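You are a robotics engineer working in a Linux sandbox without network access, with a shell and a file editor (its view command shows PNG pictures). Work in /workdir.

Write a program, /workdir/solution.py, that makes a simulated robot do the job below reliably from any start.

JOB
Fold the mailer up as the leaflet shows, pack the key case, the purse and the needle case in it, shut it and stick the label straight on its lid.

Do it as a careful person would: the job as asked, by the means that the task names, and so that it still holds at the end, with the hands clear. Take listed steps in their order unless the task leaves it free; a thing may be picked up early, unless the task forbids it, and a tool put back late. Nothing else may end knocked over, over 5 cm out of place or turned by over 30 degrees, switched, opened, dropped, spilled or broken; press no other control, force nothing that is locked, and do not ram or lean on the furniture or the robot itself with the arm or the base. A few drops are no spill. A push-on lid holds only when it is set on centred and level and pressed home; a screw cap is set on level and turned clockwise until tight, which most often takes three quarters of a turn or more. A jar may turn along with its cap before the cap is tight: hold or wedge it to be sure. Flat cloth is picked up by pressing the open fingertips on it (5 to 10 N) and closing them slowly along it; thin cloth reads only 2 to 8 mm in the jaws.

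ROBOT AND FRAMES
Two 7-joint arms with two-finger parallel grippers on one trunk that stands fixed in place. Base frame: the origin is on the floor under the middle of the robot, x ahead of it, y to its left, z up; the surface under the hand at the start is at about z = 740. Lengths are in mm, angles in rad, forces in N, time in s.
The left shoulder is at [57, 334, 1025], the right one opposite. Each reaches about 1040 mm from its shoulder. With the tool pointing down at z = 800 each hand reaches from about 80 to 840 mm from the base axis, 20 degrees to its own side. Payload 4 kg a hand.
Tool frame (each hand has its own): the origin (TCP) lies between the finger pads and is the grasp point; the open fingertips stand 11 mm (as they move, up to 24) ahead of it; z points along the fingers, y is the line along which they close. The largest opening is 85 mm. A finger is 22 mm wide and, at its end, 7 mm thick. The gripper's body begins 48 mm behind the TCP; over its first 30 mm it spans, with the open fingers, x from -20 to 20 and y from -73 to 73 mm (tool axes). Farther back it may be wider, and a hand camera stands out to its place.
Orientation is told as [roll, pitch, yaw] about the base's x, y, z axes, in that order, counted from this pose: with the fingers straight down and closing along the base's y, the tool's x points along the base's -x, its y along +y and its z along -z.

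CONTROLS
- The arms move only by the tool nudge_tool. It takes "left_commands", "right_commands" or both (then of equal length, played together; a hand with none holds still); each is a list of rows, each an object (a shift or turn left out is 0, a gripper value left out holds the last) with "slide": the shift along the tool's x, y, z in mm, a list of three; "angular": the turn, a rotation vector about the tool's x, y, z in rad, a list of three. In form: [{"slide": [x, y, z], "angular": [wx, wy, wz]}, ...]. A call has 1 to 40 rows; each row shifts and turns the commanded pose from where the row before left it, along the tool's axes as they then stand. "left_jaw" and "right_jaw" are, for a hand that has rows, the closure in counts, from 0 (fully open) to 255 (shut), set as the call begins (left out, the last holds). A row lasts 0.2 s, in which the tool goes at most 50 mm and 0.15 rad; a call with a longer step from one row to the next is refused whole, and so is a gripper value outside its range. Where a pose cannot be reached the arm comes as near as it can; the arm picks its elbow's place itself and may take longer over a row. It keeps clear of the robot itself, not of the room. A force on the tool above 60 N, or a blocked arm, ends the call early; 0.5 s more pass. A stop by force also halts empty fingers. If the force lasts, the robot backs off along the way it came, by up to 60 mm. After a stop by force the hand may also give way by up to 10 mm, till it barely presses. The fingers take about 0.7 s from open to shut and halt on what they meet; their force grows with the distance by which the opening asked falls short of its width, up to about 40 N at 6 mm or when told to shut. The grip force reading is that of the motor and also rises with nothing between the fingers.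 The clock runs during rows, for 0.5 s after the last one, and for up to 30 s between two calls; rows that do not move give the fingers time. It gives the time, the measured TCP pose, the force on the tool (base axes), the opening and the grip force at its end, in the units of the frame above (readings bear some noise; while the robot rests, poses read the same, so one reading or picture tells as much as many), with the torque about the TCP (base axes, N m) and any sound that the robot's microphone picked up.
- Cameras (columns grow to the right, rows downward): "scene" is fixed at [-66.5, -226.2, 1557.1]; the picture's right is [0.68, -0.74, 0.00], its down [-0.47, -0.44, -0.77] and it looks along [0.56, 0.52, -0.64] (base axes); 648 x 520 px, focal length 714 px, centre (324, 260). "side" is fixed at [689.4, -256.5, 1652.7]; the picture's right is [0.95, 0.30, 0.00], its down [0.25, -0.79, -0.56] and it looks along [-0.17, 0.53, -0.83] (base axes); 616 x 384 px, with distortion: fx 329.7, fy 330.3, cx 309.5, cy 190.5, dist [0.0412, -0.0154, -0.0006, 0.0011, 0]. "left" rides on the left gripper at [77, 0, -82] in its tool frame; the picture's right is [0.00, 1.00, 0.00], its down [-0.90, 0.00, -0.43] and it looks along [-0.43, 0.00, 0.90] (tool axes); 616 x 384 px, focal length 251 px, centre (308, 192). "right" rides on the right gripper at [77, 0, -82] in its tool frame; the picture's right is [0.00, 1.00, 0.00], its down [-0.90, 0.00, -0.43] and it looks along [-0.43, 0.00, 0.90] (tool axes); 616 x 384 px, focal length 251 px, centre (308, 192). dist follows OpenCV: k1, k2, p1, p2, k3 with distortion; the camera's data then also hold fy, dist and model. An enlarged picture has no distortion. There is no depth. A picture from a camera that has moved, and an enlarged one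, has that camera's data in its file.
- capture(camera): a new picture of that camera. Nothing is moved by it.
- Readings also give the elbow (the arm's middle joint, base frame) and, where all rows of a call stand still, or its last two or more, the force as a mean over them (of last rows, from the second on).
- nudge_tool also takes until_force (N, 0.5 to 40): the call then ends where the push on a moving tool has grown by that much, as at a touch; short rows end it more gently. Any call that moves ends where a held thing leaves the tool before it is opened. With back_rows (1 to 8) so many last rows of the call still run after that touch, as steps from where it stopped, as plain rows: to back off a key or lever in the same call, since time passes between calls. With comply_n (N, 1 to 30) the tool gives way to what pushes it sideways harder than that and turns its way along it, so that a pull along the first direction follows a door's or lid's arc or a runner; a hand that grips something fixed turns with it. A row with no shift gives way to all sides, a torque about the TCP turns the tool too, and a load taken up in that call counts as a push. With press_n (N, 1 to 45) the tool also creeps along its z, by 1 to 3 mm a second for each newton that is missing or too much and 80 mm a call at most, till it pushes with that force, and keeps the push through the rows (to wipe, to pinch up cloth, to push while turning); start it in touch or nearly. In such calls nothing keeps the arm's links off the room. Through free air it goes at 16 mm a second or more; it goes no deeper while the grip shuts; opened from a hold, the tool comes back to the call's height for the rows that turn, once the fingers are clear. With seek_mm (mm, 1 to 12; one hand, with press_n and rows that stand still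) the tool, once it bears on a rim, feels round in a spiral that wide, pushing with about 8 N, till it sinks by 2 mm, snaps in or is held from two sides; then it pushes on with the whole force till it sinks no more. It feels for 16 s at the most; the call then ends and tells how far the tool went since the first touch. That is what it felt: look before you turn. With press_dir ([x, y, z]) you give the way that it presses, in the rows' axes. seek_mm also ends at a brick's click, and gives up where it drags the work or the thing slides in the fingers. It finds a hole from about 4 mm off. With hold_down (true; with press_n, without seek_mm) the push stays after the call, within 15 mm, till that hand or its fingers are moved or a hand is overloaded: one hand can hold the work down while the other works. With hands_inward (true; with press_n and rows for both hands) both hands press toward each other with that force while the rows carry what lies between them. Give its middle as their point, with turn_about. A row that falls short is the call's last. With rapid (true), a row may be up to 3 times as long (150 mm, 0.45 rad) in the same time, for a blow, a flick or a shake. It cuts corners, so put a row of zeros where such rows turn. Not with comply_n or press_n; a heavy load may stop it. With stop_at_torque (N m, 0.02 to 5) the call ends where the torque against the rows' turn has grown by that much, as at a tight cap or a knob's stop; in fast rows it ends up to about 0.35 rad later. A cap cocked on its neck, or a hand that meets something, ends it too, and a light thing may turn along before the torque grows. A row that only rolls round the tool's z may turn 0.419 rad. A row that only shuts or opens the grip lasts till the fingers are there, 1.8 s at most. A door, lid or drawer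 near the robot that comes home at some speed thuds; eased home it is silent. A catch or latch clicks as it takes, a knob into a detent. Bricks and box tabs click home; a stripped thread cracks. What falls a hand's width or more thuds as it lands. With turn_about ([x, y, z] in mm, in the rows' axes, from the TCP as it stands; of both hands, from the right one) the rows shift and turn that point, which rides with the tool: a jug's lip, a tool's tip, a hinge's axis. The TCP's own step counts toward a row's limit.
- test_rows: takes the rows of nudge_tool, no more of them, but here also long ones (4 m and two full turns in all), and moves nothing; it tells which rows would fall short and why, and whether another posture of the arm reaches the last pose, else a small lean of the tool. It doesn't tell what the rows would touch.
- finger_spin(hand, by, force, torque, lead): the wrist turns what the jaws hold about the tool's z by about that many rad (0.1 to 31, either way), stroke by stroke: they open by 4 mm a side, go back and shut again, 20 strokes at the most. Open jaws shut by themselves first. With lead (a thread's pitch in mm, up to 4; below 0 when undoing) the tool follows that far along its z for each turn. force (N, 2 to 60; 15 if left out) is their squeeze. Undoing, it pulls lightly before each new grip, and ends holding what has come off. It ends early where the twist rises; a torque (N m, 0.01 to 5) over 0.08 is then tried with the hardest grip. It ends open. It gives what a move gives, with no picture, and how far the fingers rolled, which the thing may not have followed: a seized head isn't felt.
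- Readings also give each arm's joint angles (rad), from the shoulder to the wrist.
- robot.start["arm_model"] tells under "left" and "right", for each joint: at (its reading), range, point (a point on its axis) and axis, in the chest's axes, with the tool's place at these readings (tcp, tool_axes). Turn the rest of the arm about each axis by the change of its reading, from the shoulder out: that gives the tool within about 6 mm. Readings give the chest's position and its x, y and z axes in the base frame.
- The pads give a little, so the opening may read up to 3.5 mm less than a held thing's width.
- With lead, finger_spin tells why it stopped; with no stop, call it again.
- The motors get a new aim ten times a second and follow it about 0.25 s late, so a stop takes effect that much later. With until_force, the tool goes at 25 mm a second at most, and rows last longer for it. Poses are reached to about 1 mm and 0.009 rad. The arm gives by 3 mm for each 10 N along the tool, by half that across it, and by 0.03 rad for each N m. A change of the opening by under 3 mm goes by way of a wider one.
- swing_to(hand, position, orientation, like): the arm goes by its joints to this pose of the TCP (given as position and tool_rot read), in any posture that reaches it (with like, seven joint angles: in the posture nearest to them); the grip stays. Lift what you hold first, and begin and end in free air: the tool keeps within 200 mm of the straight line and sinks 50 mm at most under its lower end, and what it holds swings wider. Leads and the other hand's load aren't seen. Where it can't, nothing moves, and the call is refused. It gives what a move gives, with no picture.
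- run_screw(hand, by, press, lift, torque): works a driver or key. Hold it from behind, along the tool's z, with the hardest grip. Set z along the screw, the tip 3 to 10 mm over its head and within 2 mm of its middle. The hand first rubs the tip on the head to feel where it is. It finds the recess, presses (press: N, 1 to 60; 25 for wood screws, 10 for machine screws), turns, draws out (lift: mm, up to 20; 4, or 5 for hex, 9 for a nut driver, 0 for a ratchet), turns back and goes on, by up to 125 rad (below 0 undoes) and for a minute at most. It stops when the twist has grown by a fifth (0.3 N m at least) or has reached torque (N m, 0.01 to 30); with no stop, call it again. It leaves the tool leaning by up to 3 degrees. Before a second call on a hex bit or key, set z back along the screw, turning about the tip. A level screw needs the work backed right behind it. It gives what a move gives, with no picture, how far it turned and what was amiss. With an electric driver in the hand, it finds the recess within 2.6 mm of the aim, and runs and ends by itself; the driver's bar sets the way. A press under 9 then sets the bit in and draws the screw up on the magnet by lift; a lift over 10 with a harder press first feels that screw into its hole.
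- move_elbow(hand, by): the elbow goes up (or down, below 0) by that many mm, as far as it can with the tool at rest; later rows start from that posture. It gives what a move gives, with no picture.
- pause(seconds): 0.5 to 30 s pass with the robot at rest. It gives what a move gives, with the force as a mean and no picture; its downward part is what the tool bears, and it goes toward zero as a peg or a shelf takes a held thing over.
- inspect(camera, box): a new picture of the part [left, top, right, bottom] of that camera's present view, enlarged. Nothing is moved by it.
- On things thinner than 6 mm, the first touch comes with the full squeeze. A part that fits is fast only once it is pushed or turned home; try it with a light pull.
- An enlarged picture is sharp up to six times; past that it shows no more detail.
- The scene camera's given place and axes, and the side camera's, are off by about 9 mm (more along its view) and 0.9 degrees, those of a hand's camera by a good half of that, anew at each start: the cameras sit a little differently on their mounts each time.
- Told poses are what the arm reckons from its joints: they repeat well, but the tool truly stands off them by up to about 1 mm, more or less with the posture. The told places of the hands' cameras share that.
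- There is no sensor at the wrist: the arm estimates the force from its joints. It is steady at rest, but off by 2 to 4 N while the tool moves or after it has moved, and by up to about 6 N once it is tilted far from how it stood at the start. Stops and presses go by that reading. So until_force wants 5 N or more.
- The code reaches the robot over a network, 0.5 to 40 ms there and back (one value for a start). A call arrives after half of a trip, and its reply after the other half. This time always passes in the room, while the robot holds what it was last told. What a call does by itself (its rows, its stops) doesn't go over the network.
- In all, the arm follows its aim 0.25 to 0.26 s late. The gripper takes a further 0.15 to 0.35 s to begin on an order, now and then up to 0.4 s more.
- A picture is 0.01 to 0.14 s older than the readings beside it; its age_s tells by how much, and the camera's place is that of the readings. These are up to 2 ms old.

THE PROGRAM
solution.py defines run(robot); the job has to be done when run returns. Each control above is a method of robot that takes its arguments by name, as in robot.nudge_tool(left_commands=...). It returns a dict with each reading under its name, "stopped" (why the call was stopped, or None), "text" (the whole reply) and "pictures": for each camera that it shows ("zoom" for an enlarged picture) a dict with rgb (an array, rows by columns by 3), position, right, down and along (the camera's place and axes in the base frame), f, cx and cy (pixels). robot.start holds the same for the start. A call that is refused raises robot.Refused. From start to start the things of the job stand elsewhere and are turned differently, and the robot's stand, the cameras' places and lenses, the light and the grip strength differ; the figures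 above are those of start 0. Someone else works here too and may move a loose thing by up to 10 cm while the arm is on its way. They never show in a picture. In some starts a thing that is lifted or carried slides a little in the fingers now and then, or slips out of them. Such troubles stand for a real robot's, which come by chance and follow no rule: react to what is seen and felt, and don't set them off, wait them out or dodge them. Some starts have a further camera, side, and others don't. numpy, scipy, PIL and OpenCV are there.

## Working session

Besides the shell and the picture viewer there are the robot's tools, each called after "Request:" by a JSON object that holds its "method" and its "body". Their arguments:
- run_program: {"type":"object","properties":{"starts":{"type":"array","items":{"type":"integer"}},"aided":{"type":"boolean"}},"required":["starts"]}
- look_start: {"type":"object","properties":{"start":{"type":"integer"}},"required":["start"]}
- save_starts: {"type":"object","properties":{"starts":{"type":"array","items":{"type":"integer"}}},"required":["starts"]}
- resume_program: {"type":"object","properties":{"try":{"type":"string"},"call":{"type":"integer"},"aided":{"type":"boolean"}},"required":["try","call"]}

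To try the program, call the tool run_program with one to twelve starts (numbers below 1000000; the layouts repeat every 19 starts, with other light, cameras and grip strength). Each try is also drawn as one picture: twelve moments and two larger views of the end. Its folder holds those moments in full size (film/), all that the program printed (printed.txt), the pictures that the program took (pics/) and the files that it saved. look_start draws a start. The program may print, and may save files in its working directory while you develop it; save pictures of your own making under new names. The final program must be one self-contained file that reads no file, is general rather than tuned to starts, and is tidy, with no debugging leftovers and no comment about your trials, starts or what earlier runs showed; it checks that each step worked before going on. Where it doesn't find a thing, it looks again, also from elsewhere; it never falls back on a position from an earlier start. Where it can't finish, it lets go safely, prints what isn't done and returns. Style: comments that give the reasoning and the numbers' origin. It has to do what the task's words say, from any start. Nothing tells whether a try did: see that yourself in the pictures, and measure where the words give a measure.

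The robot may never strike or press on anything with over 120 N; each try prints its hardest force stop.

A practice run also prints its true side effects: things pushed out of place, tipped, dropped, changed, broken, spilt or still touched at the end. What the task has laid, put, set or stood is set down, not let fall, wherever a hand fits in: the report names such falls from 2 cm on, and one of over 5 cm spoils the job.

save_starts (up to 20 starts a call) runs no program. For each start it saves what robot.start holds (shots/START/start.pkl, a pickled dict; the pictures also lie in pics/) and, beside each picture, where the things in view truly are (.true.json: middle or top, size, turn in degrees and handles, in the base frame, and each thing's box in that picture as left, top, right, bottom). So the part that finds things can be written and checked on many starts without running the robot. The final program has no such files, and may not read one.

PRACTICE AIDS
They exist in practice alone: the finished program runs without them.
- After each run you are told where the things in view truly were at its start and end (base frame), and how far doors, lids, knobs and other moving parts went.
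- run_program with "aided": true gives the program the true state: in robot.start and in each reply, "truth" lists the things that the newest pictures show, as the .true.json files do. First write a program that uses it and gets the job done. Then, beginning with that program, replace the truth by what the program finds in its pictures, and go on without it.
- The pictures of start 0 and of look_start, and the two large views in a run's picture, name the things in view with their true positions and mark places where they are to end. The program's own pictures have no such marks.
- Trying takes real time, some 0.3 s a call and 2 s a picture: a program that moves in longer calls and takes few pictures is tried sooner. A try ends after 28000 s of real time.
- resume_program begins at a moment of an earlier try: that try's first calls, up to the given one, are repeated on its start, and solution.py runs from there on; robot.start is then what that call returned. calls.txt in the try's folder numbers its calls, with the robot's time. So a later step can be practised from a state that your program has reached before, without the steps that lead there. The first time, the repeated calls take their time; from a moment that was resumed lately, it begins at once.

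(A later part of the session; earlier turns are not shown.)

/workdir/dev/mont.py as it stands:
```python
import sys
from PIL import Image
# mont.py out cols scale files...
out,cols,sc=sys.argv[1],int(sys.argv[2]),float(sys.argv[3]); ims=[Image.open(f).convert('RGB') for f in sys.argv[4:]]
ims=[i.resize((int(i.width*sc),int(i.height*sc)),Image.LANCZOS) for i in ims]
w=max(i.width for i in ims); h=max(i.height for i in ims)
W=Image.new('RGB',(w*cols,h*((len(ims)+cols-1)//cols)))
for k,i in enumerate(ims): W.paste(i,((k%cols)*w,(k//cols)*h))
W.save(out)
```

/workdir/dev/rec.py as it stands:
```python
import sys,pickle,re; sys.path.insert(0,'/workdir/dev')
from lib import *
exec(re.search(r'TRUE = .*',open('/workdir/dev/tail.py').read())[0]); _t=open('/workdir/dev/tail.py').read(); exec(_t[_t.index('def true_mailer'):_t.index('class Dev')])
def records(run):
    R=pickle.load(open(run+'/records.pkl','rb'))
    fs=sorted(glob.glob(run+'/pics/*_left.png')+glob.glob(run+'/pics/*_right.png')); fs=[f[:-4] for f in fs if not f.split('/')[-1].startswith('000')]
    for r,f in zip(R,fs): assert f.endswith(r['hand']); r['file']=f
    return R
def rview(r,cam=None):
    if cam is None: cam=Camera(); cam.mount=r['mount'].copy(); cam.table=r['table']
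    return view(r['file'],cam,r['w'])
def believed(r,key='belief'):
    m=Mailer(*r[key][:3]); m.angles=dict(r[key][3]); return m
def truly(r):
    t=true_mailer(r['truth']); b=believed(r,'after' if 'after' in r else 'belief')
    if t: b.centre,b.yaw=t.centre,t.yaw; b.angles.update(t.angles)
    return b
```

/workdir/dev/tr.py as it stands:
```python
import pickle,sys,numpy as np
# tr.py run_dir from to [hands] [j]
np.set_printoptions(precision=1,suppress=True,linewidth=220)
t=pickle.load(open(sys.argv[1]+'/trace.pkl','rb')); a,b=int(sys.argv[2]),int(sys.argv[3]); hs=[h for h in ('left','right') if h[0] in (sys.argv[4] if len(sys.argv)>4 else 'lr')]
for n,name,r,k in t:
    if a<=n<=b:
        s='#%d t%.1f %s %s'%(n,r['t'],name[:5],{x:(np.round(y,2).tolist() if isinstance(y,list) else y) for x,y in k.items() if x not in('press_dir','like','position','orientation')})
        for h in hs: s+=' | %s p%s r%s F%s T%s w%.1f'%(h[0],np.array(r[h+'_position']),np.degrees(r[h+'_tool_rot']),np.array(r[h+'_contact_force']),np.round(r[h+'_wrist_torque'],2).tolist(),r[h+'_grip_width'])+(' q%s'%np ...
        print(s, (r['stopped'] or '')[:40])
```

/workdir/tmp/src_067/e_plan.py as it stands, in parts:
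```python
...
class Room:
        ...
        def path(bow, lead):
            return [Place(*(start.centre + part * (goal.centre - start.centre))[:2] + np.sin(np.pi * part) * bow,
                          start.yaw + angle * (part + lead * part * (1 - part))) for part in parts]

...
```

```bash
cd /workdir && cat runs/070_start72/log.txt | cut -c1-250; echo; sed -n '1,$p' runs/070_start73/log.txt | cut -c1-250; sed -i 's/06\[89\]/070/' tmp/c1.py; python tmp/c1.py
```

```text
== survey #0 t0 real 0
#15 t15 survey survey at [600 301] -117 err [-2.8  0.5] -0.2 | q0.05 
#15 t15 survey key case true [540.0, 553.0, 748.0] -113.0 tilt 0 err [-4.  3.] -1
#15 t15 survey purse true [680.0, 652.0, 749.0] 77.0 tilt 0 err [0. 0.] -7
#15 t15 survey needle case true [791.0, 423.0, 748.0] -6.0 tilt 0 err [-3.  5.] -4
#15 t15 survey label true [757.0, -6.0, 815.0] -103.0 tilt 0 err [ 1.9 -0.2] -1
edge 408.0 mounts [ -2.2  -1.8 -16.9   0.1  -0.3   0.4] [ 4.8 -0.4  3.  -0.  -0.3  0.2]
== make_room #15 t15 real 26
#18 t20 make_room blank at [600 301] -117 err [-3.5  0.4] -0.2 | q0.14 
#28 t32 picked lean 25 spin 66 w47.5 key case true [540.0, 553.0, 748.0] -113.0 tilt 0 err [-0.5  2. ] -1
#38 t46 make_room blank at [600 301] -117 err [-3.4  0.2] -0.2 | q0.24 
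#46 t56 picked lean 25 spin -8 w40.3 needle case true [791.0, 423.0, 748.0] -6.0 tilt 0 err [3.5 2.5] -2
#57 t74 make_room blank at [600 301] -117 err [-3.6  0.1] -0.2 | q0.17 
drag to [463. 315.] -98 B [500. 230.] -94.0 C [600. 235.]
#66 t90 make_room blank at [467 314] -99 err [-3.1  1.5] -0.3 | q0.11 
#87 t115 make_room calibrate at [467 314] -99 err [-0.1 -0. ] -0.2 | q-0.00 
mount change [4.08, 1.66, 2.09, 0.03, -0.4, -0.32] [-0.77, 0.7, 1.47, 0.1, 0.1, 0.46]
== front_wall #87 t115 real 183
#95 t128 front_wall look at [469 316] -99 err [-1.1  0.4] -0.1 | q-0.05 
#102 t142 front_wall measure at [477 318] -99 err [-1.   0.7] -0.1 front=28(10) | q-0.00 <<< BAD
#109 t160 front_wall measure at [477 318] -99 err [-1.6  0.8] 0.1 front=27(10) lfe=-9(0) rfe=-9(0) | q0.02 <<< BAD
#117 t180 front_wall measure at [477 318] -99 err [-1.8  0.6] 0.0 front=31(12) lfe=-10(0) rfe=-10(0) | q0.01 <<< BAD
#125 t200 front_wall measure at [477 318] -99 err [-1.6  0.7] -0.1 front=28(12) lfe=-9(0) rfe=-11(0) | q0.01 <<< BAD
FAILED #126 t202 front_wall the front wall would not stay up ['front_wall:1405', 'attempts:25']
{'front': 12.1, 'back': 0.0, 'lid': -0.0, 'flap': -0.0, 'lo': 0.4, 'lt': 0.0, 'li': 0.0, 'lfe': 0.1, 'lbe': 0.3, 'lw': 0.0, 'ro': 0.0, 'rt': -0.0, 'ri': 0.0, 'rfe': 0.0, 'rbe': 0.2, 'rw': 0.0}

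== survey #0 t0 real 0
#15 t16 survey survey at [610 221] -86 err [3.  0.1] -0.2 | q0.18 
#15 t16 survey key case true [655.0, 575.0, 748.0] 21.0 tilt 0 err [ 1. -3.] 1
#15 t16 survey purse true [731.0, 476.0, 749.0] 156.0 tilt 0 err [-3. -4.] -6
#15 t16 survey needle case true [458.0, 526.0, 748.0] 121.0 tilt 0 err [-2.  2.] 3
#15 t16 survey label true [769.0, -1.0, 815.0] -91.0 tilt 0 err [-1.6 -4.2] -0
edge 404.0 mounts [-6.1  1.2 -7.1 -0.2 -0.2 -0.1] [ 7.7  3.3  1.9  0.2  0.  -0.3]
== make_room #15 t16 real 31
#18 t21 make_room blank at [610 221] -86 err [ 2.1 -0.3] -0.1 | q0.14 
#29 t37 picked lean 25 spin 120 w40.0 needle case true [458.0, 526.0, 748.0] 121.0 tilt 0 err [0. 1.] -1
#40 t54 make_room blank at [610 221] -86 err [ 2.1 -0.1] -0.1 | q0.14 
drag to [459. 285.] -94 B [500. 230.] -94.0 C [600. 235.]
#49 t69 make_room blank at [508 265] -90 err [ 1.9 -0.4] -0.1 | q0.13 
drag to [459. 285.] -94 B [500. 230.] -94.0 C [600. 235.]
#58 t85 make_room blank at [461 285] -95 err [ 1.5 -0.1] -0.0 | q0.17 
#80 t116 make_room calibrate at [461 285] -95 err [ 0.2 -1.1] -0.6 | q0.10 
mount change [-0.04, 1.1, 2.51, -0.05, -0.2, -0.38] [-6.8, 0.63, -2.98, -0.0, 0.16, 0.76]
== front_wall #80 t116 real 185
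#88 t128 front_wall look at [462 287] -95 err [-0.2 -1.2] -0.2 | q0.03 
#95 t143 front_wall measure at [468 289] -96 err [-0.2  0.1] 0.1 front=24(10) | q0.01 <<< BAD
#102 t162 front_wall measure at [473 289] -96 err [ 0.3 -0.6] -0.1 front=84(83) lfe=-11(-1) rfe=-13(-1) | q0.11 <<< BAD
== back_wall #104 t165 real 286
#110 t175 raise_lid look at [472 291] -96 err [3.2 1.8] 0.3 | q0.14 
#118 t189 raise_lid measure at [472 292] -96 err [3.4 3.1] 0.5 flap=17(16) | q0.15 
#145 t249 raise_lid measure at [476 293] -96 err [ 2.6 -2.2] 0.2 back=52(54) lid=1(1) flap=9(10) | rfe -13(-1) q0.54 
#159 t281 back_wall measure at [475 294] -95 err [ 0.5 -1.8] -0.0 back=85(85) lid=3(1) flap=9(10) | rfe -13(-1) rbe 0(-10) q0.19 
== ears #162 t287 real 541
#184 t331 ear_left_back measure at [477 296] -96 err [ 2. -0.] 0.2 lbe=81(85) back=87(81) | rfe -13(-1) rbe 0(-10) q0.14 
#190 t350 ear_left_front measure at [478 296] -96 err [1.7 1.5] 0.4 lfe=73(88) front=78(79) | rfe -13(-1) rbe 0(-10) q0.21 <<< BAD
#217 t402 ear_right_back measure at [478 295] -96 err [-1.2 -0.4] -0.7 rbe=84(88) back=77(79) | q0.29 
#224 t422 ear_right_front measure at [478 295] -96 err [-0.3  0.7] -0.7 rfe=-3(89) front=77(79) | q0.27 <<< BAD
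#230 t440 ear_right_front measure at [478 295] -96 err [-0.2  1. ] -0.8 rfe=-2(90) front=76(77) | q0.28 <<< BAD
#236 t459 ear_right_front measure at [479 296] -96 err [0.  0.7] -0.7 rfe=-2(94) front=75(77) | q0.28 <<< BAD
FAILED #236 t459 ears the right front ear would not stay in ['ears:1510', 'f:1964', 'ear:1489', 'attempts:25']
{'front': 76.7, 'back': 79.0, 'lid': 1.0, 'flap': 9.8, 'lo': 0.0, 'lt': 0.0, 'li': -0.1, 'lfe': 87.9, 'lbe': 84.7, 'lw': 0.3, 'ro': 0.0, 'rt': -0.3, 'ri': 0.2, 'rfe': 93.5, 'rbe': 88.4, 'rw': 0.4}
  #241 STOP stopped in row 3 (left hand): the held thing left the tool; the commanded pose is now the measured one
070_start57
  l ideal [ 1.6  3.7 -5.5] [0.42, -0.01, 0.06]  used-ideal [ 1.3 -3.  -0. ] [-0.3, -0.2, -0.21]  rms [1.1 0.6] max [3.6 1.4]
  r ideal [ 2.3  4.2 -3. ] [0.27, 0.19, -0.08]  used-ideal [-0.7 -2.7  0.2] [-0.36, 0.19, 0.17]  rms [0.7 0.9] max [1.2 1.4]
070_start62
  l ideal [ 0.3 -0.1 -4.3] [-0.08, 0.12, 0.07]  used-ideal [ 1.9 -0.5  0.1] [0.06, -0.3, -0.18]  rms [1.  0.5] max [2.4 1.1]
  r ideal [ 5.8  3.6 -8.6] [-0.24, -0.25, 0.16]  used-ideal [-0.8  1.   0.6] [0.18, 0.06, 0.38]  rms [0.5 0.8] max [0.8 1.4]
070_start63
  l ideal [-3.6 -2.4  4.9] [-0.15, 0.01, -0.25]  used-ideal [ 2.1 -0.5  0.5] [-0.19, -0.24, -0.4]  rms [0.8 1. ] max [2.4 3.3]
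  r ideal [ 9.  -0.5  1.5] [-0.22, -0.15, 0.21]  used-ideal [-2.  -2.3  0.6] [-0.44, 0.3, 0.29]  rms [0.5 0.6] max [1.3 1.1]
070_start64
  l ideal [ 1.5  1.9 -1.3] [0.35, -0.23, -0.32]  used-ideal [-0.   0.3  0.3] [0.04, -0.09, -0.3]  rms [0.8 0.5] max [2.5 1.1]
  r ideal [4.5 1.  9.9] [0.5, -0.5, 0.09]  used-ideal [-2.3  0.5 -1.7] [0.13, 0.23, -0.04]  rms [0.6 0.4] max [1.1 0.6]
070_start65
  l ideal [-0.8 -3.8 -5.1] [-0.33, 0.22, 0.09]  used-ideal [ 0.   1.9 -0.7] [0.45, -0.22, -0.49]  rms [1.2 0.6] max [4.3 1.9]
  r ideal [ 5.6  6.  -8.8] [-0.31, 0.19, 0.13]  used-ideal [-2.2  0.5 -0.7] [0.2, 0.31, 0.32]  rms [0.9 0.4] max [1.2 0.9]
070_start66
  l ideal [ 3.1 -3.9 -8.6] [0.68, 0.38, 0.04]  used-ideal [-0.2  0.2 -0.3] [0.08, -0.06, -0.51]  rms [1.  0.5] max [2.7 1.1]
  r ideal [-2.   3.2  6.2] [-0.02, 0.24, -0.18]  used-ideal [-2.5 -1.3  0.3] [-0.14, 0.34, 0.3]  rms [0.8 0.6] max [1.5 1.4]
070_start67
  l ideal [ 2.2  5.1 12. ] [0.03, 0.27, 0.72]  used-ideal [ 1.5 -1.1 -1.5] [-0.28, -0.01, -0.29]  rms [1.5 0.6] max [3.3 1.1]
  r ideal [-1.3 -8.6  2.9] [0.26, 0.04, 0.11]  used-ideal [-1.2 -1.5 -0.2] [-0.2, 0.26, -0.04]  rms [0.4 0.6] max [0.7 1. ]
070_start70
  l ideal [ 4.5  0.  -0.8] [0.1, 0.55, 0.16]  used-ideal [ 0.6  0.  -0.1] [-0.05, -0.11, -0.62]  rms [0.8 0.7] max [2.3 1.4]
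  r ideal [ 1.8 -2.8 -6.9] [-0.24, 0.05, -0.29]  used-ideal [-3.7  0.1 -0.3] [-0.06, 0.55, 0.31]  rms [1.4 1.2] max [2.8 2.6]
070_start71
  l ideal [ 1.8  3.1 -0. ] [-0.62, 0.08, -0.14]  used-ideal [ 1.2 -0.5  0.3] [0.15, -0.18, -0.3]  rms [0.8 0.8] max [2.4 1.4]
  r ideal [ -5.5  -0.7 -12.4] [0.25, 0.13, -0.52]  used-ideal [-1.   0.4  0.3] [0.15, 0.09, 0.5]  rms [1.  0.5] max [1.7 1. ]
070_start72
  l ideal [  2.2  -0.6 -17. ] [0.03, -0.47, 0.29]  used-ideal [-0.3  0.5  2.2] [0.14, -0.2, -0.18]  rms [1.1 0.9] max [3.4 2.2]
  r ideal [5.4 0.5 5.4] [-0.02, -0.28, -0.05]  used-ideal [-0.6 -0.8 -2.4] [0.01, 0.01, 0.21]  rms [1.  0.6] max [1.7 0.7]
070_start73
  l ideal [-9.8  2.3 -5.4] [-0.08, -0.0, -0.08]  used-ideal [3.6 0.  0.8] [-0.14, -0.36, -0.4]  rms [0.8 0.6] max [2.  0.9]
  r ideal [ 3.8  4.5 -1.4] [0.38, 0.28, -0.24]  used-ideal [ 3.9 -1.3  3.3] [-0.13, -0.25, -0.09]  rms [0.2 0.3] max [0.3 0.5]
070_start74
  l ideal [-2.6  1.2  3.7] [-0.33, 0.07, -0.12]  used-ideal [1.4 0.3 0.1] [0.09, -0.25, -0.35]  rms [0.7 0.5] max [1.5 1.1]
  r ideal [0.  6.7 3.9] [-0.52, 0.31, -0.05]  used-ideal [ 0.5 -0.5 -0.6] [-0.1, -0.1, 0.12]  rms [0.7 0.6] max [1.7 1.1]
```

```bash
cd /workdir && cat src/c_vision.py; cat dev/rec.py; ls runs/070_start72/pics | head -50
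```

```text
# ---------------------------------------------------------------------------- seeing

# A hand's camera in tool axes: its place, and its right, down and viewing directions as columns.
CAMERA_AT, CAMERA_AXES = vec(77, 0, -82), np.array([[0, -0.903, -0.43], [1, 0, 0], [0, -0.43, 0.903]])
CELL = 4.0            # maps of the table have cells of this size; rows go with y, columns with x
GRID = np.stack(np.meshgrid(np.arange(120, 1080, CELL), np.arange(-480, 960, CELL)), -1)


def ramp(value, low, high):
    return np.clip((value - low) / (high - low), 0, 1)


def disc(radius):
    return cv2.getStructuringElement(cv2.MORPH_ELLIPSE, (2 * radius + 1,) * 2)


class Camera:
    """What has been learnt about a hand camera: how it sits on its mount, and the table's colour in it."""

    def __init__(self):
        self.mount = np.zeros(6)      # shift in mm and turn in degrees, in its own axes
        self.table = None


class View:
    """A picture. Colours are logarithms less the table's, which cancels the cast and most shading."""

    def __init__(self, picture, camera, opening):
        self.camera, self.f, self.middle = camera, picture['f'], vec(picture['cx'], picture['cy']) - 0.5
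        self.told = vec(*picture['position']), np.array([picture[k] for k in ('right', 'down', 'along')], float).T
        red, green, blue = np.moveaxis(np.log(picture['rgb'].astype(np.float32) + 8), -1, 0)
        # A bright camera clips the card's red; on card, red lies as far above green as green above blue.
        red = np.where(picture['rgb'][..., 0] > 248, np.maximum(red, 2 * green - blue), red)
        colours = np.dstack([np.minimum(np.minimum(red, green), blue), red - blue, green - (red + blue) / 2])
        colours = cv2.GaussianBlur(colours, (0, 0), 0.7)
        self.shown = self.beside_fingers(colours.shape[:2], opening)
        if camera.table is None:
            # Table and card fill most of the work area, and the table is the cooler of the two.
            area = (np.abs(GRID - (600, 300)) < (200, 330)).all(-1) & (self.from_above(self.shown, 0) > 0.99)
            sample = self.from_above(colours, 0)[area]
            camera.table = np.median(sample[sample[:, 1] < np.percentile(sample[:, 1], 45)], 0)
        self.colours = colours - camera.table
        self.light, self.warm, self.green = np.moveaxis(self.colours, -1, 0)

    def beside_fingers(self, shape, opening):
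        """1 where the camera's own fingers and their links are not in the picture."""
        shown, y, z = np.ones(shape, np.uint8), opening / 2, TIP - shortening(opening)
        for s in (-1, 1):
            for half, outline in ((11, [(y, z), (y + 13, z), (y + 13, z - 45), (y, z - 45)]),
                                  (15, [(y, z - 38), (y + 30, z - 42), (66, -62), (66, -80), (0, -80), (0, -52)])):
                corners = np.array([(x, s * a, b) for x in (-half, half) for a, b in outline])
                local = (corners - CAMERA_AT) @ CAMERA_AXES
                pixels = self.pixels(self.told[0] + local @ self.told[1].T)
                cv2.fillConvexPoly(shown, cv2.convexHull(np.int32(pixels)), 0)
        return np.float32(cv2.erode(shown, disc(6 if self.camera.mount.any() else 16)))

    def eye(self):
        return self.told[0] + self.told[1] @ self.camera.mount[:3]

    def pixels(self, points):
        local = (points - self.eye()) @ (self.told[1] @ turn(np.radians(self.camera.mount[3:])))
        return self.middle + self.f * local[..., :2] / np.maximum(local[..., 2:], 1e-3)

    def sample(self, image, pixels):
        return cv2.remap(np.float32(image), np.float32(np.clip(pixels, -1e4, 1e4)), None, cv2.INTER_LINEAR)

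    def from_above(self, image, height, grid=GRID):
        """The image laid out on a level plane so high over the table."""
        return self.sample(image, self.pixels(np.dstack([grid, np.full(grid.shape[:2], TABLE + height)])))

    def across(self, points, across, reach):
        """Colours on short lines across edges, a pixel apart, with the lines' directions in the picture."""
        at = self.pixels(points)
        normal = self.pixels(points + across) - at
        normal /= np.linalg.norm(normal, axis=1, keepdims=True) + 1e-9
        lines = at[:, None] + np.arange(-reach, reach + 1)[:, None] * normal[:, None]
        return self.sample(self.colours, lines), self.sample(self.shown, lines) > 0.99, normal


def is_card(colours):
    # Card is 0.55 warmer than the table; red leather is as warm, but lacks 0.3 of green.
    return ramp(colours[..., 1], 0.18, 0.38) * ramp(colours[..., 2], -0.2, -0.1)


def is_item(name, colours):
    """1 on the red key case, the green purse or the blue needle case: half way from the table's colour to its."""
    warm, green = colours[..., 1], colours[..., 2]
    return {'key case': np.minimum(ramp(-green, 0.06, 0.18), ramp(warm, 0.2, 0.4)),
            'purse': ramp(green, 0.1, 0.22),
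            'needle case': ramp(-warm, 0.16, 0.32)}[name]


def mosaic(views, measure, height, grid=GRID):
    """A measure as a map, and where any view shows it. Steep views count most: they see no side walls."""
    total = count = 0.0
    for view in views:
        eye = view.eye()
        weight = np.cos(np.arctan2(np.linalg.norm(grid - eye[:2], axis=-1), eye[2] - TABLE - height)) ** 8
        total = total + weight * view.from_above(measure(view.colours) * view.shown, height, grid)
        count = count + weight * view.from_above(view.shown, height, grid)
    return total / np.maximum(count, 1e-9), count > 0


def stamp(outlines, yaw, radius, cell=CELL):
    """Outlines, turned by yaw, filled on a square whose middle is their origin."""
    half = int(radius / cell)
    image = np.zeros((2 * half + 1,) * 2, np.uint8)
    for outline in outlines:
        cv2.fillPoly(image, [np.int32((np.array(outline) @ turn_z(yaw)[:2, :2].T / cell + half) * 16)], 1, shift=4)
    return image


def best_match(image, pattern, yaws, height=0.0, grid=GRID):
    """The place where pattern(yaw) fits the map best, and how well."""
    best = -np.inf, None
    for yaw in yaws:
        scores = cv2.filter2D(np.float32(image), -1, np.float32(pattern(yaw)), borderType=cv2.BORDER_CONSTANT)
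        row, column = np.unravel_index(scores.argmax(), scores.shape)
        if scores[row, column] > best[0]:
            best = scores[row, column], Place(*grid[row, column], yaw, TABLE + height)
    return best


def against_ring(inside, width):
    """A pattern that gives the mean inside a shape less the mean on a ring round it."""
    ring = cv2.dilate(inside, disc(width)) - inside
    return inside / inside.sum() - ring / ring.sum()


def strongest(response):
    """For each line, the offset of its strongest response, to a part of a pixel, and that response."""
    reach = response.shape[1] // 2
    rows = np.arange(len(response))
    best = 1 + (response - 0.15 * (np.arange(-reach, reach + 1) / reach) ** 2)[:, 1:-1].argmax(1)
    before, peak, after = (response[rows, best + k] for k in (-1, 0, 1))
    part = np.clip((after - before) / np.maximum(2 * (2 * peak - before - after), 1e-3), -0.5, 0.5)
    return best - reach + part, peak


def settle(numbers, spread, apply, project, match, reaches):
    """Adjusts a model's numbers till its edges lie on those in the pictures (robust least squares).

    apply(numbers) sets the model, project() gives its points' pixels, and match(reach) gives for the
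    points in sight their numbers, their edges' normals, how far off the real edges lie, and weights.
    """
    first, spread = np.array(numbers, float), np.asarray(spread, float)
    numbers = first.copy()
    for reach in reaches:
        apply(numbers)
        index, normal, miss, weight = match(reach)
        base, slopes = project()[index], []
        for step in 0.01 * np.eye(len(numbers)):
            apply(numbers + step)
            slopes.append(dot(project()[index] - base, normal) / 0.01)
        slopes, change = np.array(slopes), np.zeros(len(numbers))
        for scale in np.geomspace(reach / 2, 0.7, 6):
            weighted = slopes * weight / (1 + ((change @ slopes - miss) / scale) ** 2) ** 2
            change = np.linalg.solve(weighted @ slopes.T + np.diag(spread ** -2.0),
                                     weighted @ miss + (first - numbers) / spread ** 2)
        numbers += change
    apply(numbers)


def card_edges(mailer, view, reach):
    """How well an edge of card shows at each offset across each of the mailer's edges in sight."""
    index, shift, across, on_card = mailer.seen_edges(view.eye())
    colours, shown, normal = view.across(mailer.rim()[index] + shift, across, reach + 2)
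    inside, outside = (colours[:, :-4] + colours[:, 1:-3]) / 2, (colours[:, 3:-1] + colours[:, 4:]) / 2
    shown = shown[:, :-4] & shown[:, 4:]
    step = np.where(on_card[:, None], np.abs(inside - outside)[..., 0] / 0.35 * is_card(outside),
                    (inside - outside)[..., 1] / 0.45)
    return index, normal, np.tanh(np.maximum(step, 0)) * is_card(colours[:, :-4]) * shown, colours, shown, on_card


def fit_mailer(mailer, views, loose, cameras=(), reaches=(8, 5, 3, 2)):
    """Fits the mailer to the pictures. `loose` is {'place' or a crease: how far off it may be}."""
    creases = [name for name in loose if name != 'place']

    def apply(numbers):
        mailer.centre[:2], mailer.yaw = numbers[:2], numbers[2]
        mailer.angles.update(zip(creases, numbers[3:]))
        for camera, mount in zip(cameras, numbers[3 + len(creases):].reshape(-1, 6)):
            camera.mount = mount.copy()

    def match(reach):
        parts = []
        for k, view in enumerate(views):
            index, normal, response, _, _, on_card = card_edges(mailer, view, reach + 1)
            miss, strength = strongest(response)
            parts.append((index + k * len(RIM_PANEL), normal, miss, ramp(strength, 0.25, 0.6) * np.where(on_card, 0.3, 1)))
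        return [np.concatenate(part) for part in zip(*parts)]

    place = loose.get('place', 0.01)
    # The mounts are told to be off by about 5 mm and half a degree.
    settle(np.r_[mailer.centre[:2], mailer.yaw, [mailer.angles[name] for name in creases],
                 np.ravel([camera.mount for camera in cameras])],
           [place, place, place / 2] + [loose[name] for name in creases] + [3, 3, 6, 0.4, 0.4, 0.4] * len(cameras),
           apply, lambda: np.vstack([view.pixels(mailer.rim()) for view in views]), match, reaches)


def agreement(mailer, view, reach=2):
    """Each edge that shows where the model has it counts for it; a missing one, or table instead of card, against."""
    index, _, response, colours, shown, on_card = card_edges(mailer, view, reach)
    inside = colours[:, 0]
    missing = is_card(inside) * np.where(on_card, 0.3, 0.5)
    table = (1 - ramp(inside[:, 1], 0.1, 0.25)) * ramp(inside[:, 0], -1.2, -0.8)
    return np.sum((response.max(1) - missing - table) * shown.all(1))


def fit_best(mailer, views, starts, loose):
    """Fits the mailer from the first of the `starts`, mailers like it, and from the three others that agree best."""
    scores = np.array([np.inf] + [sum(agreement(start, view, 4) for view in views) for start in starts[1:]])
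    rims, found = np.array([start.rim()[::10] for start in starts]), []
    for _ in range(4):
        k = scores.argmax()
        scores[np.linalg.norm(rims - rims[k], axis=2).max(1) < 8] = -np.inf      # these would end in the same fit
        fit = starts[k].changed()
        fit_mailer(fit, views, loose, reaches=(8, 5, 3, 2))
        found.append((sum(agreement(fit, view) for view in views), fit))
    vars(mailer).update(vars(max(found, key=lambda pair: pair[0])[1]))


def fit_crease(mailer, views, name, low, high, loose):
    """Finds how far a crease is folded, anywhere from low to high, while the `loose` parts give a little."""
    fit_best(mailer, views, [mailer] + [mailer.changed(**{name: angle}) for angle in np.arange(low, high + 1, 2.0)],
             {**loose, name: 4})
    return mailer.angles[name]


def fit_shifted(mailer, views, loose):
    """Finds the mailer where it may have slid by 21 mm and turned by 12 degrees."""
    steps = sorted(range(-3, 4), key=abs)
    fit_best(mailer, views, [mailer.changed(7 * x, 7 * y, 4 * yaw) for x, y, yaw in itertools.product(steps, repeat=3)], loose)


def find_blank(views):
    """The flat blank, wherever it lies in the views, or None."""
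    card, seen = mosaic(views, is_card, CARD)
    score, place = best_match((card - 0.5) * seen, lambda yaw: against_ring(stamp(BLANK, yaw, 350), 5),
                              range(-180, 180, 3))
    if score < 0.45:
        return None
    mailer = Mailer(*place.centre[:2], place.yaw)
    fit_mailer(mailer, views, {'place': 20})
    return mailer


def find_item(name, views, grid=GRID, level=0.0):
    """Where an item lies, so high over the table, or None: the patch of its colour that has its size."""
    cell = grid[0, 1, 0] - grid[0, 0, 0]
    colour, _ = mosaic(views, lambda colours: is_item(name, colours), level + ITEMS[name][2], grid)
    colour = cv2.morphologyEx(colour, cv2.MORPH_CLOSE, disc(int(6 / cell)))      # bridges stitching and zip
    pattern = lambda yaw: against_ring(stamp([item_outline(name)], yaw, 75, cell), int(np.ceil(9 / cell)))
    score, place = best_match(colour, pattern, range(-90, 90, 10), 0, grid)
    score, place = best_match(colour, pattern, place.yaw + np.arange(-8, 9, 2), 0, grid)
    return place if score > 0.4 else None


def find_label(views, grid=GRID):
    """The label on its feeder, or None: a white square with the dark feeder behind and beside it."""
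    cell = grid[0, 1, 0] - grid[0, 0, 0]
    # Both are colourless; wood and card, over 0.3 warmer than the table, count as neither.
    light, _ = mosaic(views, lambda colours: np.clip(colours[..., 0], -0.5, 0.4) * (1 - ramp(colours[..., 1], 0.2, 0.35)),
                      LABEL_HEIGHT, grid)
    light = cv2.morphologyEx(light, cv2.MORPH_CLOSE, disc(int(5 / cell)))      # wipes out the print

    def pattern(yaw):
        label = stamp([LABEL], yaw, 120, cell)
        whole = stamp([FEEDER, LABEL], yaw, 120, cell)
        feeder, ring = whole - label, cv2.dilate(whole, disc(int(12 / cell))) - whole
        return (against_ring(label, int(12 / cell)) + ring / ring.sum() - feeder / feeder.sum()) / 2
    # The label juts out toward the robot, or no hand could take it.
    _, place = best_match(light, pattern, range(-144, -35, 6), LABEL_HEIGHT, grid)
    return place if fit_label(place, [min(views, key=lambda view: np.linalg.norm(view.eye() - place.centre))]) > 0.4 else None


def fit_label(place, views, loose=10.0, slack=0.01, droop=0.0):
    """Fits the label's outline to the pictures; gives the share of its edge that shows there.

    `loose` is how far off its place may be, `slack` its height; a held one hangs by about `droop` degrees.
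    """
    rim, outward = along_outline(LABEL, 3)
    shape = np.zeros(2)      # its slope, and how much larger white paper looks than it is

    def apply(numbers):
        place.centre, place.yaw, shape[:] = numbers[:3].copy(), numbers[3], numbers[4:]

    def outline():
        return place.point((rim + shape[1] * outward) @ turn([np.radians(shape[0]), 0, 0]))

    def match(reach):
        parts = []
        for k, view in enumerate(views):
            colours, shown, normal = view.across(outline(), place.way(outward), reach + 2)
            # Paper is brighter than all round it. Undoing the logarithm keeps blur from shifting the edge.
            light = np.exp(colours[..., 0])
            step = (light[:, :-2] - light[:, 2:]) / light.max(1, keepdims=True) * shown[:, :-2] * shown[:, 2:]
            miss, strength = strongest(step * 2.5)
            parts.append((np.arange(len(rim)) + k * len(rim), normal, miss, ramp(strength, 0.1, 0.3)))
        return [np.concatenate(part) for part in zip(*parts)]

    settle(np.r_[place.centre, place.yaw, droop, 0], [loose, loose, slack, loose, 0.01 + droop / 6, 1], apply,
           lambda: np.vstack([view.pixels(outline()) for view in views]), match, (10, 6, 3, 2))
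    _, _, miss, weight = match(3)
    return np.mean(weight * (np.abs(miss) < 1.5))


def bare_table(view):
    """1 where the picture shows the bare table: large, smooth patches of its colour."""
    soft = cv2.GaussianBlur(view.colours, (0, 0), 1.0)
    slope = np.hypot(*np.gradient(soft, axis=(0, 1))).max(-1)
    even = (slope < 0.03) & (np.abs(soft[..., 1]) < 0.18) & (np.abs(soft[..., 2]) < 0.07) & (soft[..., 0] > -1)
    even &= soft[..., 0] + view.camera.table[0] < np.log(248 + 8)      # not white paper that dazzles the camera
    count, patches = cv2.connectedComponents(np.uint8(even & (view.shown > 0)), connectivity=4)
    size = np.bincount(patches.ravel(), minlength=count)
    light, warm = (np.bincount(patches.ravel(), part.ravel(), count) / np.maximum(size, 1)
                   for part in (view.light, view.warm))
    good = (size > 1500) & (np.abs(light) < 0.4) & (warm < 0.08)
    good[0] = False
    return cv2.dilate(cv2.morphologyEx(np.uint8(good[patches]), cv2.MORPH_CLOSE, disc(2)), disc(2))


def obstacles(views, mailer, items, label):
    """The cells taken by things that stay where they are, and the x of the table's near edge.

    A cell is free if some camera saw the table, the blank or an item there.
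    """
    votes = np.sum([view.from_above(bare_table(view), 0) for view in views], 0)
    # The floor may pass for the table in one view, but only at the edge do all of them begin to see it.
    share = votes[np.abs(GRID[:, 0, 1] - 300) < 450].mean(0)
    edge = GRID[0, np.argmax(share[4:] - share[:-4]), 0] + 4
    free = votes > 0.5
    loose = covered(mailer, BLANK)
    for name, item in items.items():
        loose |= covered(item, [item_outline(name, 15)])
    free |= cv2.dilate(np.uint8(loose), disc(3)) > 0
    free |= GRID[..., 0] < edge + 16      # the table's edging and the air before it
    blocked = cv2.morphologyEx(np.uint8(~free), cv2.MORPH_OPEN, disc(3)) > 0      # slivers are shadows
    return blocked & ~covered(label, [FEEDER_ROOM]), edge


def covered(place, outlines):
    """The cells of the map under outlines given in a place's frame."""
    cells = np.zeros(GRID.shape[:2], np.uint8)
    for outline in outlines:
        corners = place.point([(u, v, 0) for u, v in outline])[:, :2]
        cv2.fillPoly(cells, [np.int32((corners - GRID[0, 0]) / CELL * 16)], 1, shift=4)
    return cells > 0


def grid_round(point, radius, cell):
    steps = np.arange(-radius, radius, cell)
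    return np.stack(np.meshgrid(point[0] + steps, point[1] + steps), -1)
import sys,pickle,re; sys.path.insert(0,'/workdir/dev')
from lib import *
exec(re.search(r'TRUE = .*',open('/workdir/dev/tail.py').read())[0]); _t=open('/workdir/dev/tail.py').read(); exec(_t[_t.index('def true_mailer'):_t.index('class Dev')])
def records(run):
    R=pickle.load(open(run+'/records.pkl','rb'))
    fs=sorted(glob.glob(run+'/pics/*_left.png')+glob.glob(run+'/pics/*_right.png')); fs=[f[:-4] for f in fs if not f.split('/')[-1].startswith('000')]
    for r,f in zip(R,fs): assert f.endswith(r['hand']); r['file']=f
    return R
def rview(r,cam=None):
    if cam is None: cam=Camera(); cam.mount=r['mount'].copy(); cam.table=r['table']
    return view(r['file'],cam,r['w'])
def believed(r,key='belief'):
    m=Mailer(*r[key][:3]); m.angles=dict(r[key][3]); return m
def truly(r):
    t=true_mailer(r['truth']); b=believed(r,'after' if 'after' in r else 'belief')
    if t: b.centre,b.yaw=t.centre,t.yaw; b.angles.update(t.angles)
    return b
000_left.json
000_left.png
000_right.json
000_right.png
000_scene.json
000_scene.png
000_side.json
000_side.png
004_left.json
004_left.png
006_right.json
006_right.png
014_left.json
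014_left.png
017_right.json
017_right.png
021_left.json
021_left.png
028_left.json
028_left.png
045_left.json
045_left.png
050_left.json
050_left.png
069_left.json
069_left.png
081_left.json
081_left.png
088_left.json
088_left.png
091_right.json
091_right.png
102_left.json
102_left.png
106_right.json
106_right.png
116_left.json
116_left.png
125_left.json
125_left.png
133_left.json
133_left.png
143_left.json
143_left.png
153_left.json
153_left.png
155_scene.json
155_scene.png
156_left.json
156_left.png
```

```bash
cd /workdir && python dev/mont.py tmp/m.png 2 1 runs/070_start72/pics/014_left.png runs/070_start72/pics/088_left.png runs/070_start72/pics/116_left.png runs/070_start72/pics/125_left.png runs/070_start72/pics/133_left.png runs/070_start72/pics/155_scene.png; sed -n 14,60p dev/rec.py; python dev/tr.py runs/070_start72 93 110 lr | cut -c1-250
```

```text
def truly(r):
    t=true_mailer(r['truth']); b=believed(r,'after' if 'after' in r else 'belief')
    if t: b.centre,b.yaw=t.centre,t.yaw; b.angles.update(t.angles)
    return b
#93 t126.4 nudge {} | l p[344.3 359.8 893.3] r[  0.2   0.3 170.9] F[ 1.2  0.7 -1.1] T[-0.03, 0.0, -0.08] w0.0 | r p[494.3 296.3 763.4] r[-41.1   0.3 170.8] F[ -7.7 -12.3  31.3] T[0.07, 0.18, -0.16] w0.0 
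#94 t127.5 pause {'seconds': 0.5} | l p[344.3 359.8 893.3] r[  0.2   0.3 170.9] F[ 0.8  0.6 -0.9] T[0.02, -0.01, -0.09] w0.0 | r p[494.3 296.4 763.4] r[-41.1   0.3 170.8] F[ -7.5 -11.9  31.2] T[0.05, 0.18, -0.16] w0.0 
#96 t132.1 nudge {} | l p[325.5 365.4 763.8] r[  0.   -0.2 170.9] F[ 0.4  0.2 -1.1] T[0.14, 0.13, 0.05] w0.0 | r p[494.5 296.7 763.4] r[-41.1   0.3 170.8] F[ -7.2 -11.8  31. ] T[0.1, 0.17, -0.15] w0.0 
#97 t133.6 nudge {} | l p[335.7 364.6 763.2] r[  0.   -1.  171.1] F[-7.2  4.   0.9] T[0.01, 0.03, -0.1] w0.0 | r p[496.3 297.4 763.6] r[-41.3   0.5 170.7] F[ -5.2 -10.2  31.1] T[0.09, 0.18, -0.09] w0.0 
#98 t136.5 nudge {} | l p[338.8 365.  773.5] r[  0.1  -1.4 171.1] F[-7.5  4.3 -1.1] T[0.24, 0.36, -0.15] w0.0 | r p[498.2 298.1 763.5] r[-41.6   0.7 170.6] F[-3.6 -8.4 31.6] T[0.18, 0.18, -0.13] w0.0 
#99 t139.6 nudge {} | l p[352.6 363.8 801.1] r[  0.   -1.5 171.1] F[-13.2   7.1   2.8] T[-0.08, 0.15, -0.23] w0.0 | r p[501.5 298.2 763.5] r[-41.7   0.8 170.4] F[-1.7 -8.  30.9] T[0.16, 0.16, -0.2] w0.0 
#100 t140.9 nudge {} | l p[328.6 367.5 816.9] r[  0.   -0.1 170.9] F[-0.2  0.4  0. ] T[0.22, -0.11, -0.01] w0.0 | r p[501.5 298.2 763.5] r[-41.7   0.8 170.4] F[-1.5 -7.9 30.5] T[0.19, 0.17, -0.21] w0.0 
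#101 t142.0 pause {'seconds': 0.5} | l p[328.8 367.3 816.5] r[  0.   -0.2 170.9] F[ 0.   0.  -0.4] T[0.26, -0.04, -0.03] w0.0 | r p[501.5 298.2 763.5] r[-41.7   0.8 170.4] F[-1.8 -8.1 31. ] T[0.17, 0.18, -0.19] w0.0 
#103 t142.9 nudge {} | l p[337.6 367.5 778.6] r[  0.   -0.4 170.9] F[-1.1 -0.2 -2.3] T[0.12, -0.13, 0.15] w0.0 | r p[501.5 298.3 763.5] r[-41.7   0.8 170.4] F[-2.4 -8.1 31.2] T[0.17, 0.12, -0.25] w0.0 
#104 t147.8 nudge {} | l p[455.6 347.4 798.9] r[  0.   -0.2 170.9] F[ 1.5  1.2 -1.5] T[-0.09, 0.21, -0.17] w0.0 | r p[501.5 298.4 763.5] r[-41.7   0.9 170.3] F[-0.9 -6.8 30.8] T[0.14, 0.12, -0.18] w0.0 
#105 t156.3 pause {'seconds': 8} | l p[455.8 347.9 799.3] r[  0.   -0.2 170.9] F[ 1.2 -0.5 -2.1] T[0.19, 0.14, -0.13] w0.0 | r p[501.5 298.5 763.5] r[-41.8   0.9 170.3] F[-0.7 -6.9 30.7] T[0.18, 0.12, -0.18] w0.0 
#106 t158.1 nudge {} | l p[377.3 360.6 810.5] r[  0.   -0.2 170.9] F[0.4 1.5 0.1] T[-0.06, -0.11, 0.0] w0.0 | r p[501.5 298.5 763.5] r[-41.8   0.9 170.3] F[-1.  -6.3 30.5] T[0.12, 0.06, -0.21] w0.0 
#107 t159.2 nudge {} | l p[376.9 360.6 911.1] r[  0.   -0.1 170.9] F[-0.2  0.7 -0.2] T[0.02, -0.16, -0.13] w0.0 | r p[501.5 298.6 763.5] r[-41.8   0.9 170.3] F[-1.1 -7.  31.5] T[0.1, 0.08, -0.17] w0.0 
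#108 t160.2 pause {'seconds': 0.5} | l p[377.  360.3 911.2] r[  0.   -0.2 170.9] F[0.4 0.3 0.3] T[0.09, -0.19, -0.13] w0.0 | r p[501.5 298.6 763.5] r[-41.8   0.9 170.3] F[-1.1 -6.6 31.3] T[0.09, 0.08, -0.19] w0.0 
#110 t161.4 nudge {} | l p[332.7 367.6 864.4] r[  0.   -0.2 170.9] F[ 0.4 -0.3 -0.7] T[0.17, 0.09, 0.05] w0.0 | r p[501.5 298.6 763.5] r[-41.8   0.9 170.3] F[-0.8 -6.6 31.2] T[0.13, 0.1, -0.2] w0.0 
```

View /workdir/tmp/m.png

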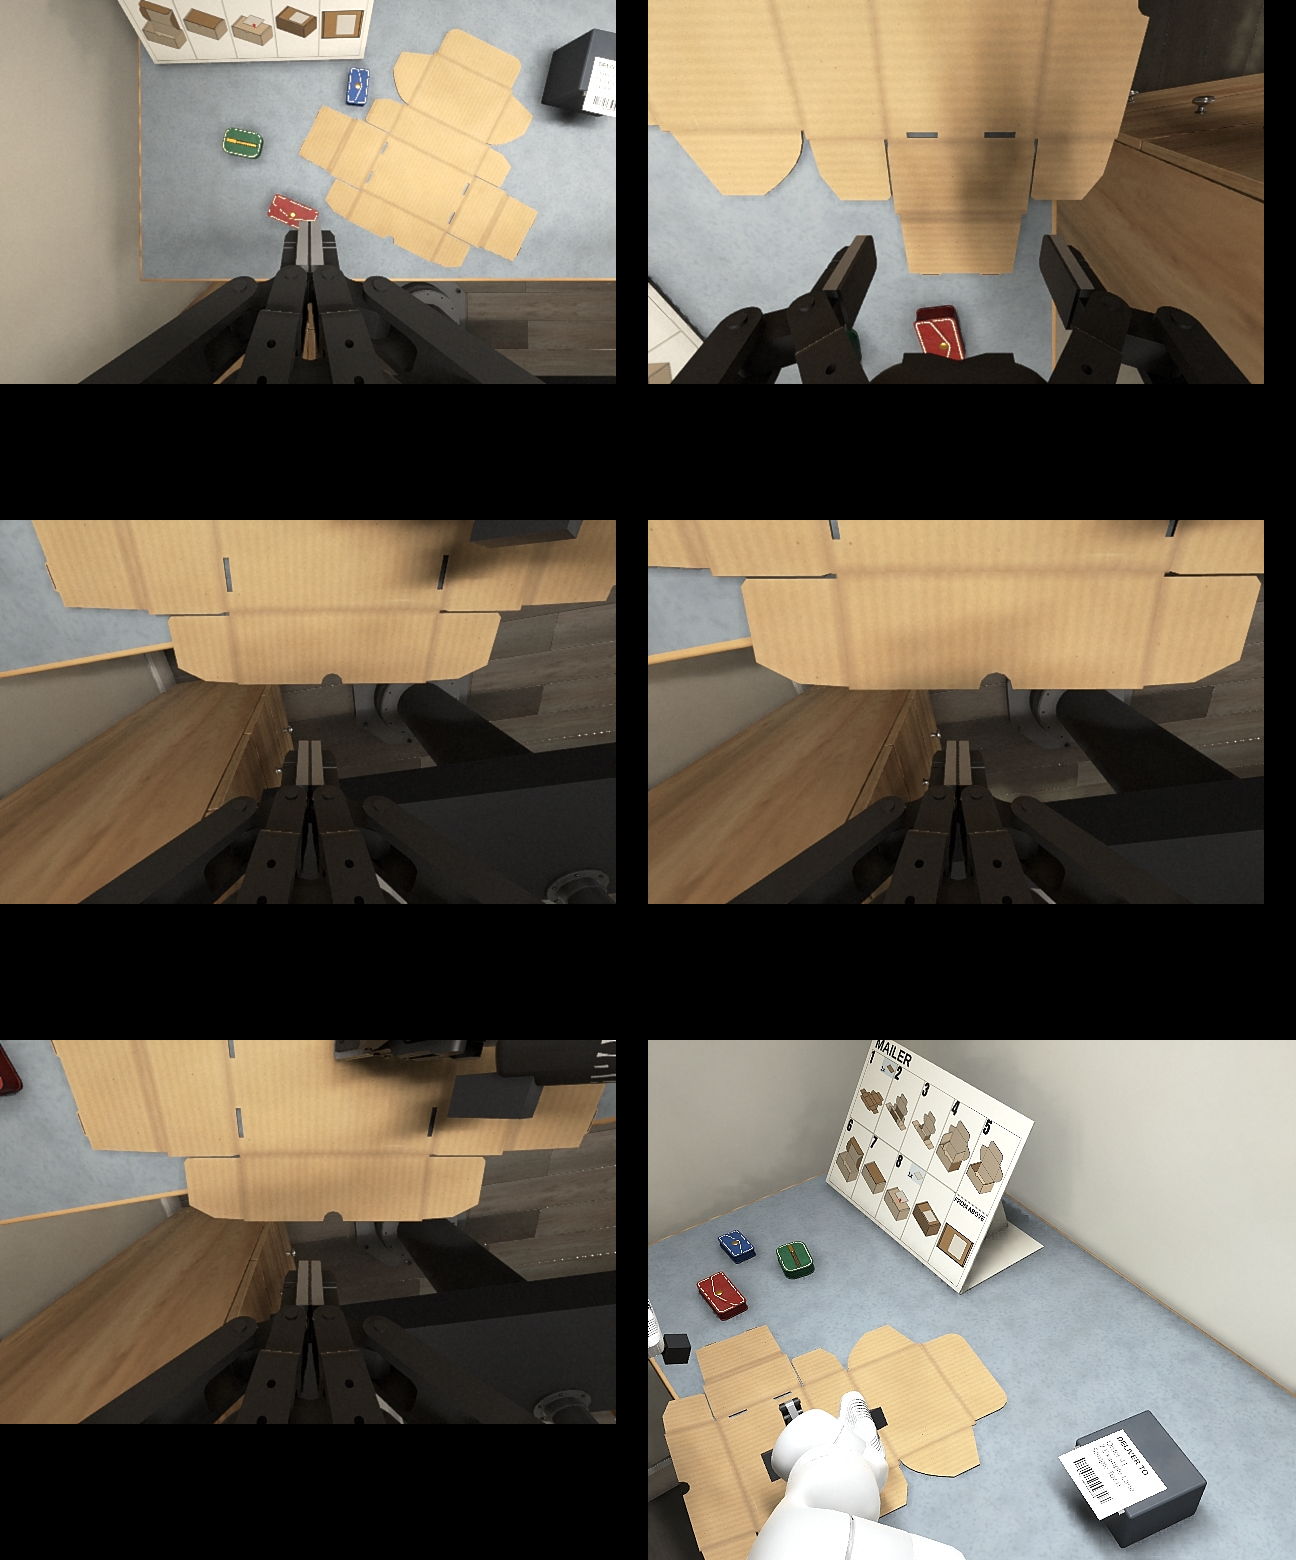

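```bash
cd /workdir && cat dev/lib.py | head -60; cat dev/replay.py; cat > tmp/v1.py <<'E'
import sys; sys.path.insert(0,'/workdir/dev')
from rec import *
ims=[]
for run,n in (('070_start73',184),('070_start73',190),('070_start73',217),('070_start73',224),('070_start73',159),('070_start73',102)):
    r=[r for r in records('runs/'+run) if r['n']==n][0]; print(r['file'])
    ims.append(r['file']+'.png')
import subprocess; subprocess.run(['python','dev/mont.py','tmp/m.png','2','1',*ims])
E
python tmp/v1.py
```

```text
import json,glob,numpy as np,cv2,sys,time
exec(''.join(open(f).read() for f in sorted(glob.glob('/workdir/src/[a-e]_*.py'))))
np.set_printoptions(precision=1,suppress=True,linewidth=200)
def pic(f):
    c=json.load(open(f+'.json')); c['rgb']=np.ascontiguousarray(cv2.imread(f+'.png')[:,:,::-1]); return c
def view(f,cam,w=None):
    c=pic(f); v=View(c,cam,c.get('w',0) if w is None else w); v.rgb=c['rgb']; v.meta=c; return v
def true_pose(T):
    "blank pose from the hinges' pivots"
    t=T['mailer']; yaw=t['yaw']; P=[];Q=[]
    for n,(par,pt,way,_) in PANELS.items():
        k='mailer '+{'front':'front wall','back':'back wall','flap':'tuck flap'}.get(n,n.replace('outer','outer wall').replace('inner','inner wall').replace('top','wall top').replace('wing','lid wing'))
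        if k in T and 'ear' not in n and 'wing' not in n and pt: P.append(pt);Q.append(T[k]['pivot'][:2])
    P=np.array(P+[(0,0)],float);Q=np.array(Q+[t['centre'][:2]]); p=P-P.mean(0);q=Q-Q.mean(0)
    a=np.degrees(np.arctan2((p[:,0]*q[:,1]-p[:,1]*q[:,0]).sum(),(p*q).sum())); return np.r_[Q.mean(0)-turn_z(a)[:2,:2]@P.mean(0),a]
def draw(m,v,s=2):
    im=cv2.resize(v.rgb,None,fx=s,fy=s,interpolation=cv2.INTER_CUBIC); i,sh,ac,on=m.seen_edges(v.eye())
    for p,o in zip(v.pixels(m.rim()[i]+sh),on):
        if np.abs(p).max()<2000: cv2.circle(im,tuple(np.int32((p+.5)*s)),1,(255,0,255) if o else (0,255,0),-1)
    cs,_=cv2.findContours(np.uint8(cv2.resize(v.shown,None,fx=s,fy=s)<.5),0,1); cv2.drawContours(im,cs,-1,(255,255,0),1)
    return im
def sheet(ims,cols,name='/workdir/tmp/m.png'):
    ims=list(ims)+[0*ims[0]]*(-len(ims)%cols); cv2.imwrite(name,np.vstack([np.hstack(ims[i:i+cols]) for i in range(0,len(ims),cols)])[:,:,::-1])
"Replays all looks of runs offline with the present vision code: replay.py [-v] [-k regex] runs..."
exec(open('/workdir/dev/rec.py').read())
from multiprocessing import Pool
cv2.setNumThreads(1)
A=sys.argv[1:]; V='-v' in A; K=A[A.index('-k')+1] if '-k' in A else ''
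def calibrated(R):
    cams={h:Camera() for h in HANDS}; vs=[rview(r,cams[r['hand']]) for r in R[:4]]
    m=find_blank(vs); fit_mailer(m,vs,{'place':20},list(cams.values())); return cams,m
def replay(r,cams):
    w=r['what']; v=rview(r,cams[r['hand']]); m=believed(r); t=true_mailer(r['truth'])
    if w[0]=='blank': m=find_blank([v]); names=[]; key='blank'
    elif w[0]=='look':
        k=dict(w[2]); p=k.pop('place',2.); fit_shifted(m,[v],{'place':p,**k}); names=list(k); key=r['tag']+' look'
    else:
        k=dict(w[2]); p=k.pop('place',.5); fit_crease(m,[v],*w[1][1:4],{'place':p,**k}); names=[w[1][1]]+list(k); key=r['tag']+' '+w[1][1]
    return key,m,t,names,v
def one(run):
    R=records(run); cams,m=calibrated(R); out=[]
    for r in R[4:]:
        if 'what' not in r or not re.search(K,r['tag']+' '+str(r['what'][:2])): continue
        key,m,t,names,v=replay(r,cams)
        if t is None or m is None: continue
        out.append((key,run[5:].replace('_start','/'),r['n'],t.local(m.centre)[:2],wrap(m.yaw-t.yaw),{n:(m.angles[n],t.angles[n]) for n in names if n in t.angles}))
    return out
if __name__=='__main__':
    with Pool(2) as p: O=sum(p.map(one,[a for a in A if a.startswith('runs/')]),[])
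    G={}
    for o in O: G.setdefault(o[0],[]).append(o)
    for k,L in G.items():
        d=np.array([np.r_[o[3],o[4]] for o in L]); names=dict.fromkeys(n for o in L for n in o[5])
        E={n:np.array([o[5][n][0]-o[5][n][1] for o in L if n in o[5]]) for n in names}
        print('%-34s n%-3d mean %s sd %s max %s'%(k,len(L),d.mean(0),d.std(0),np.abs(d).max(0)),*['%s %.0f..%.0f'%(''.join(w[0] for w in n.split()) if ' ' in n else n,e.min(),e.max()) for n,e in E.items()])
        for o in L:
            if V and (np.hypot(*o[3])>3.5 or any(abs(a-b)>7 for a,b in o[5].values())): print('      ',o[1],'#%d'%o[2],o[3],*['%.0f(%.0f)'%ab for ab in o[5].values()])
runs/070_start73/pics/221_left
runs/070_start73/pics/228_left
runs/070_start73/pics/257_right
runs/070_start73/pics/265_right
runs/070_start73/pics/193_left
runs/070_start73/pics/127_left
```

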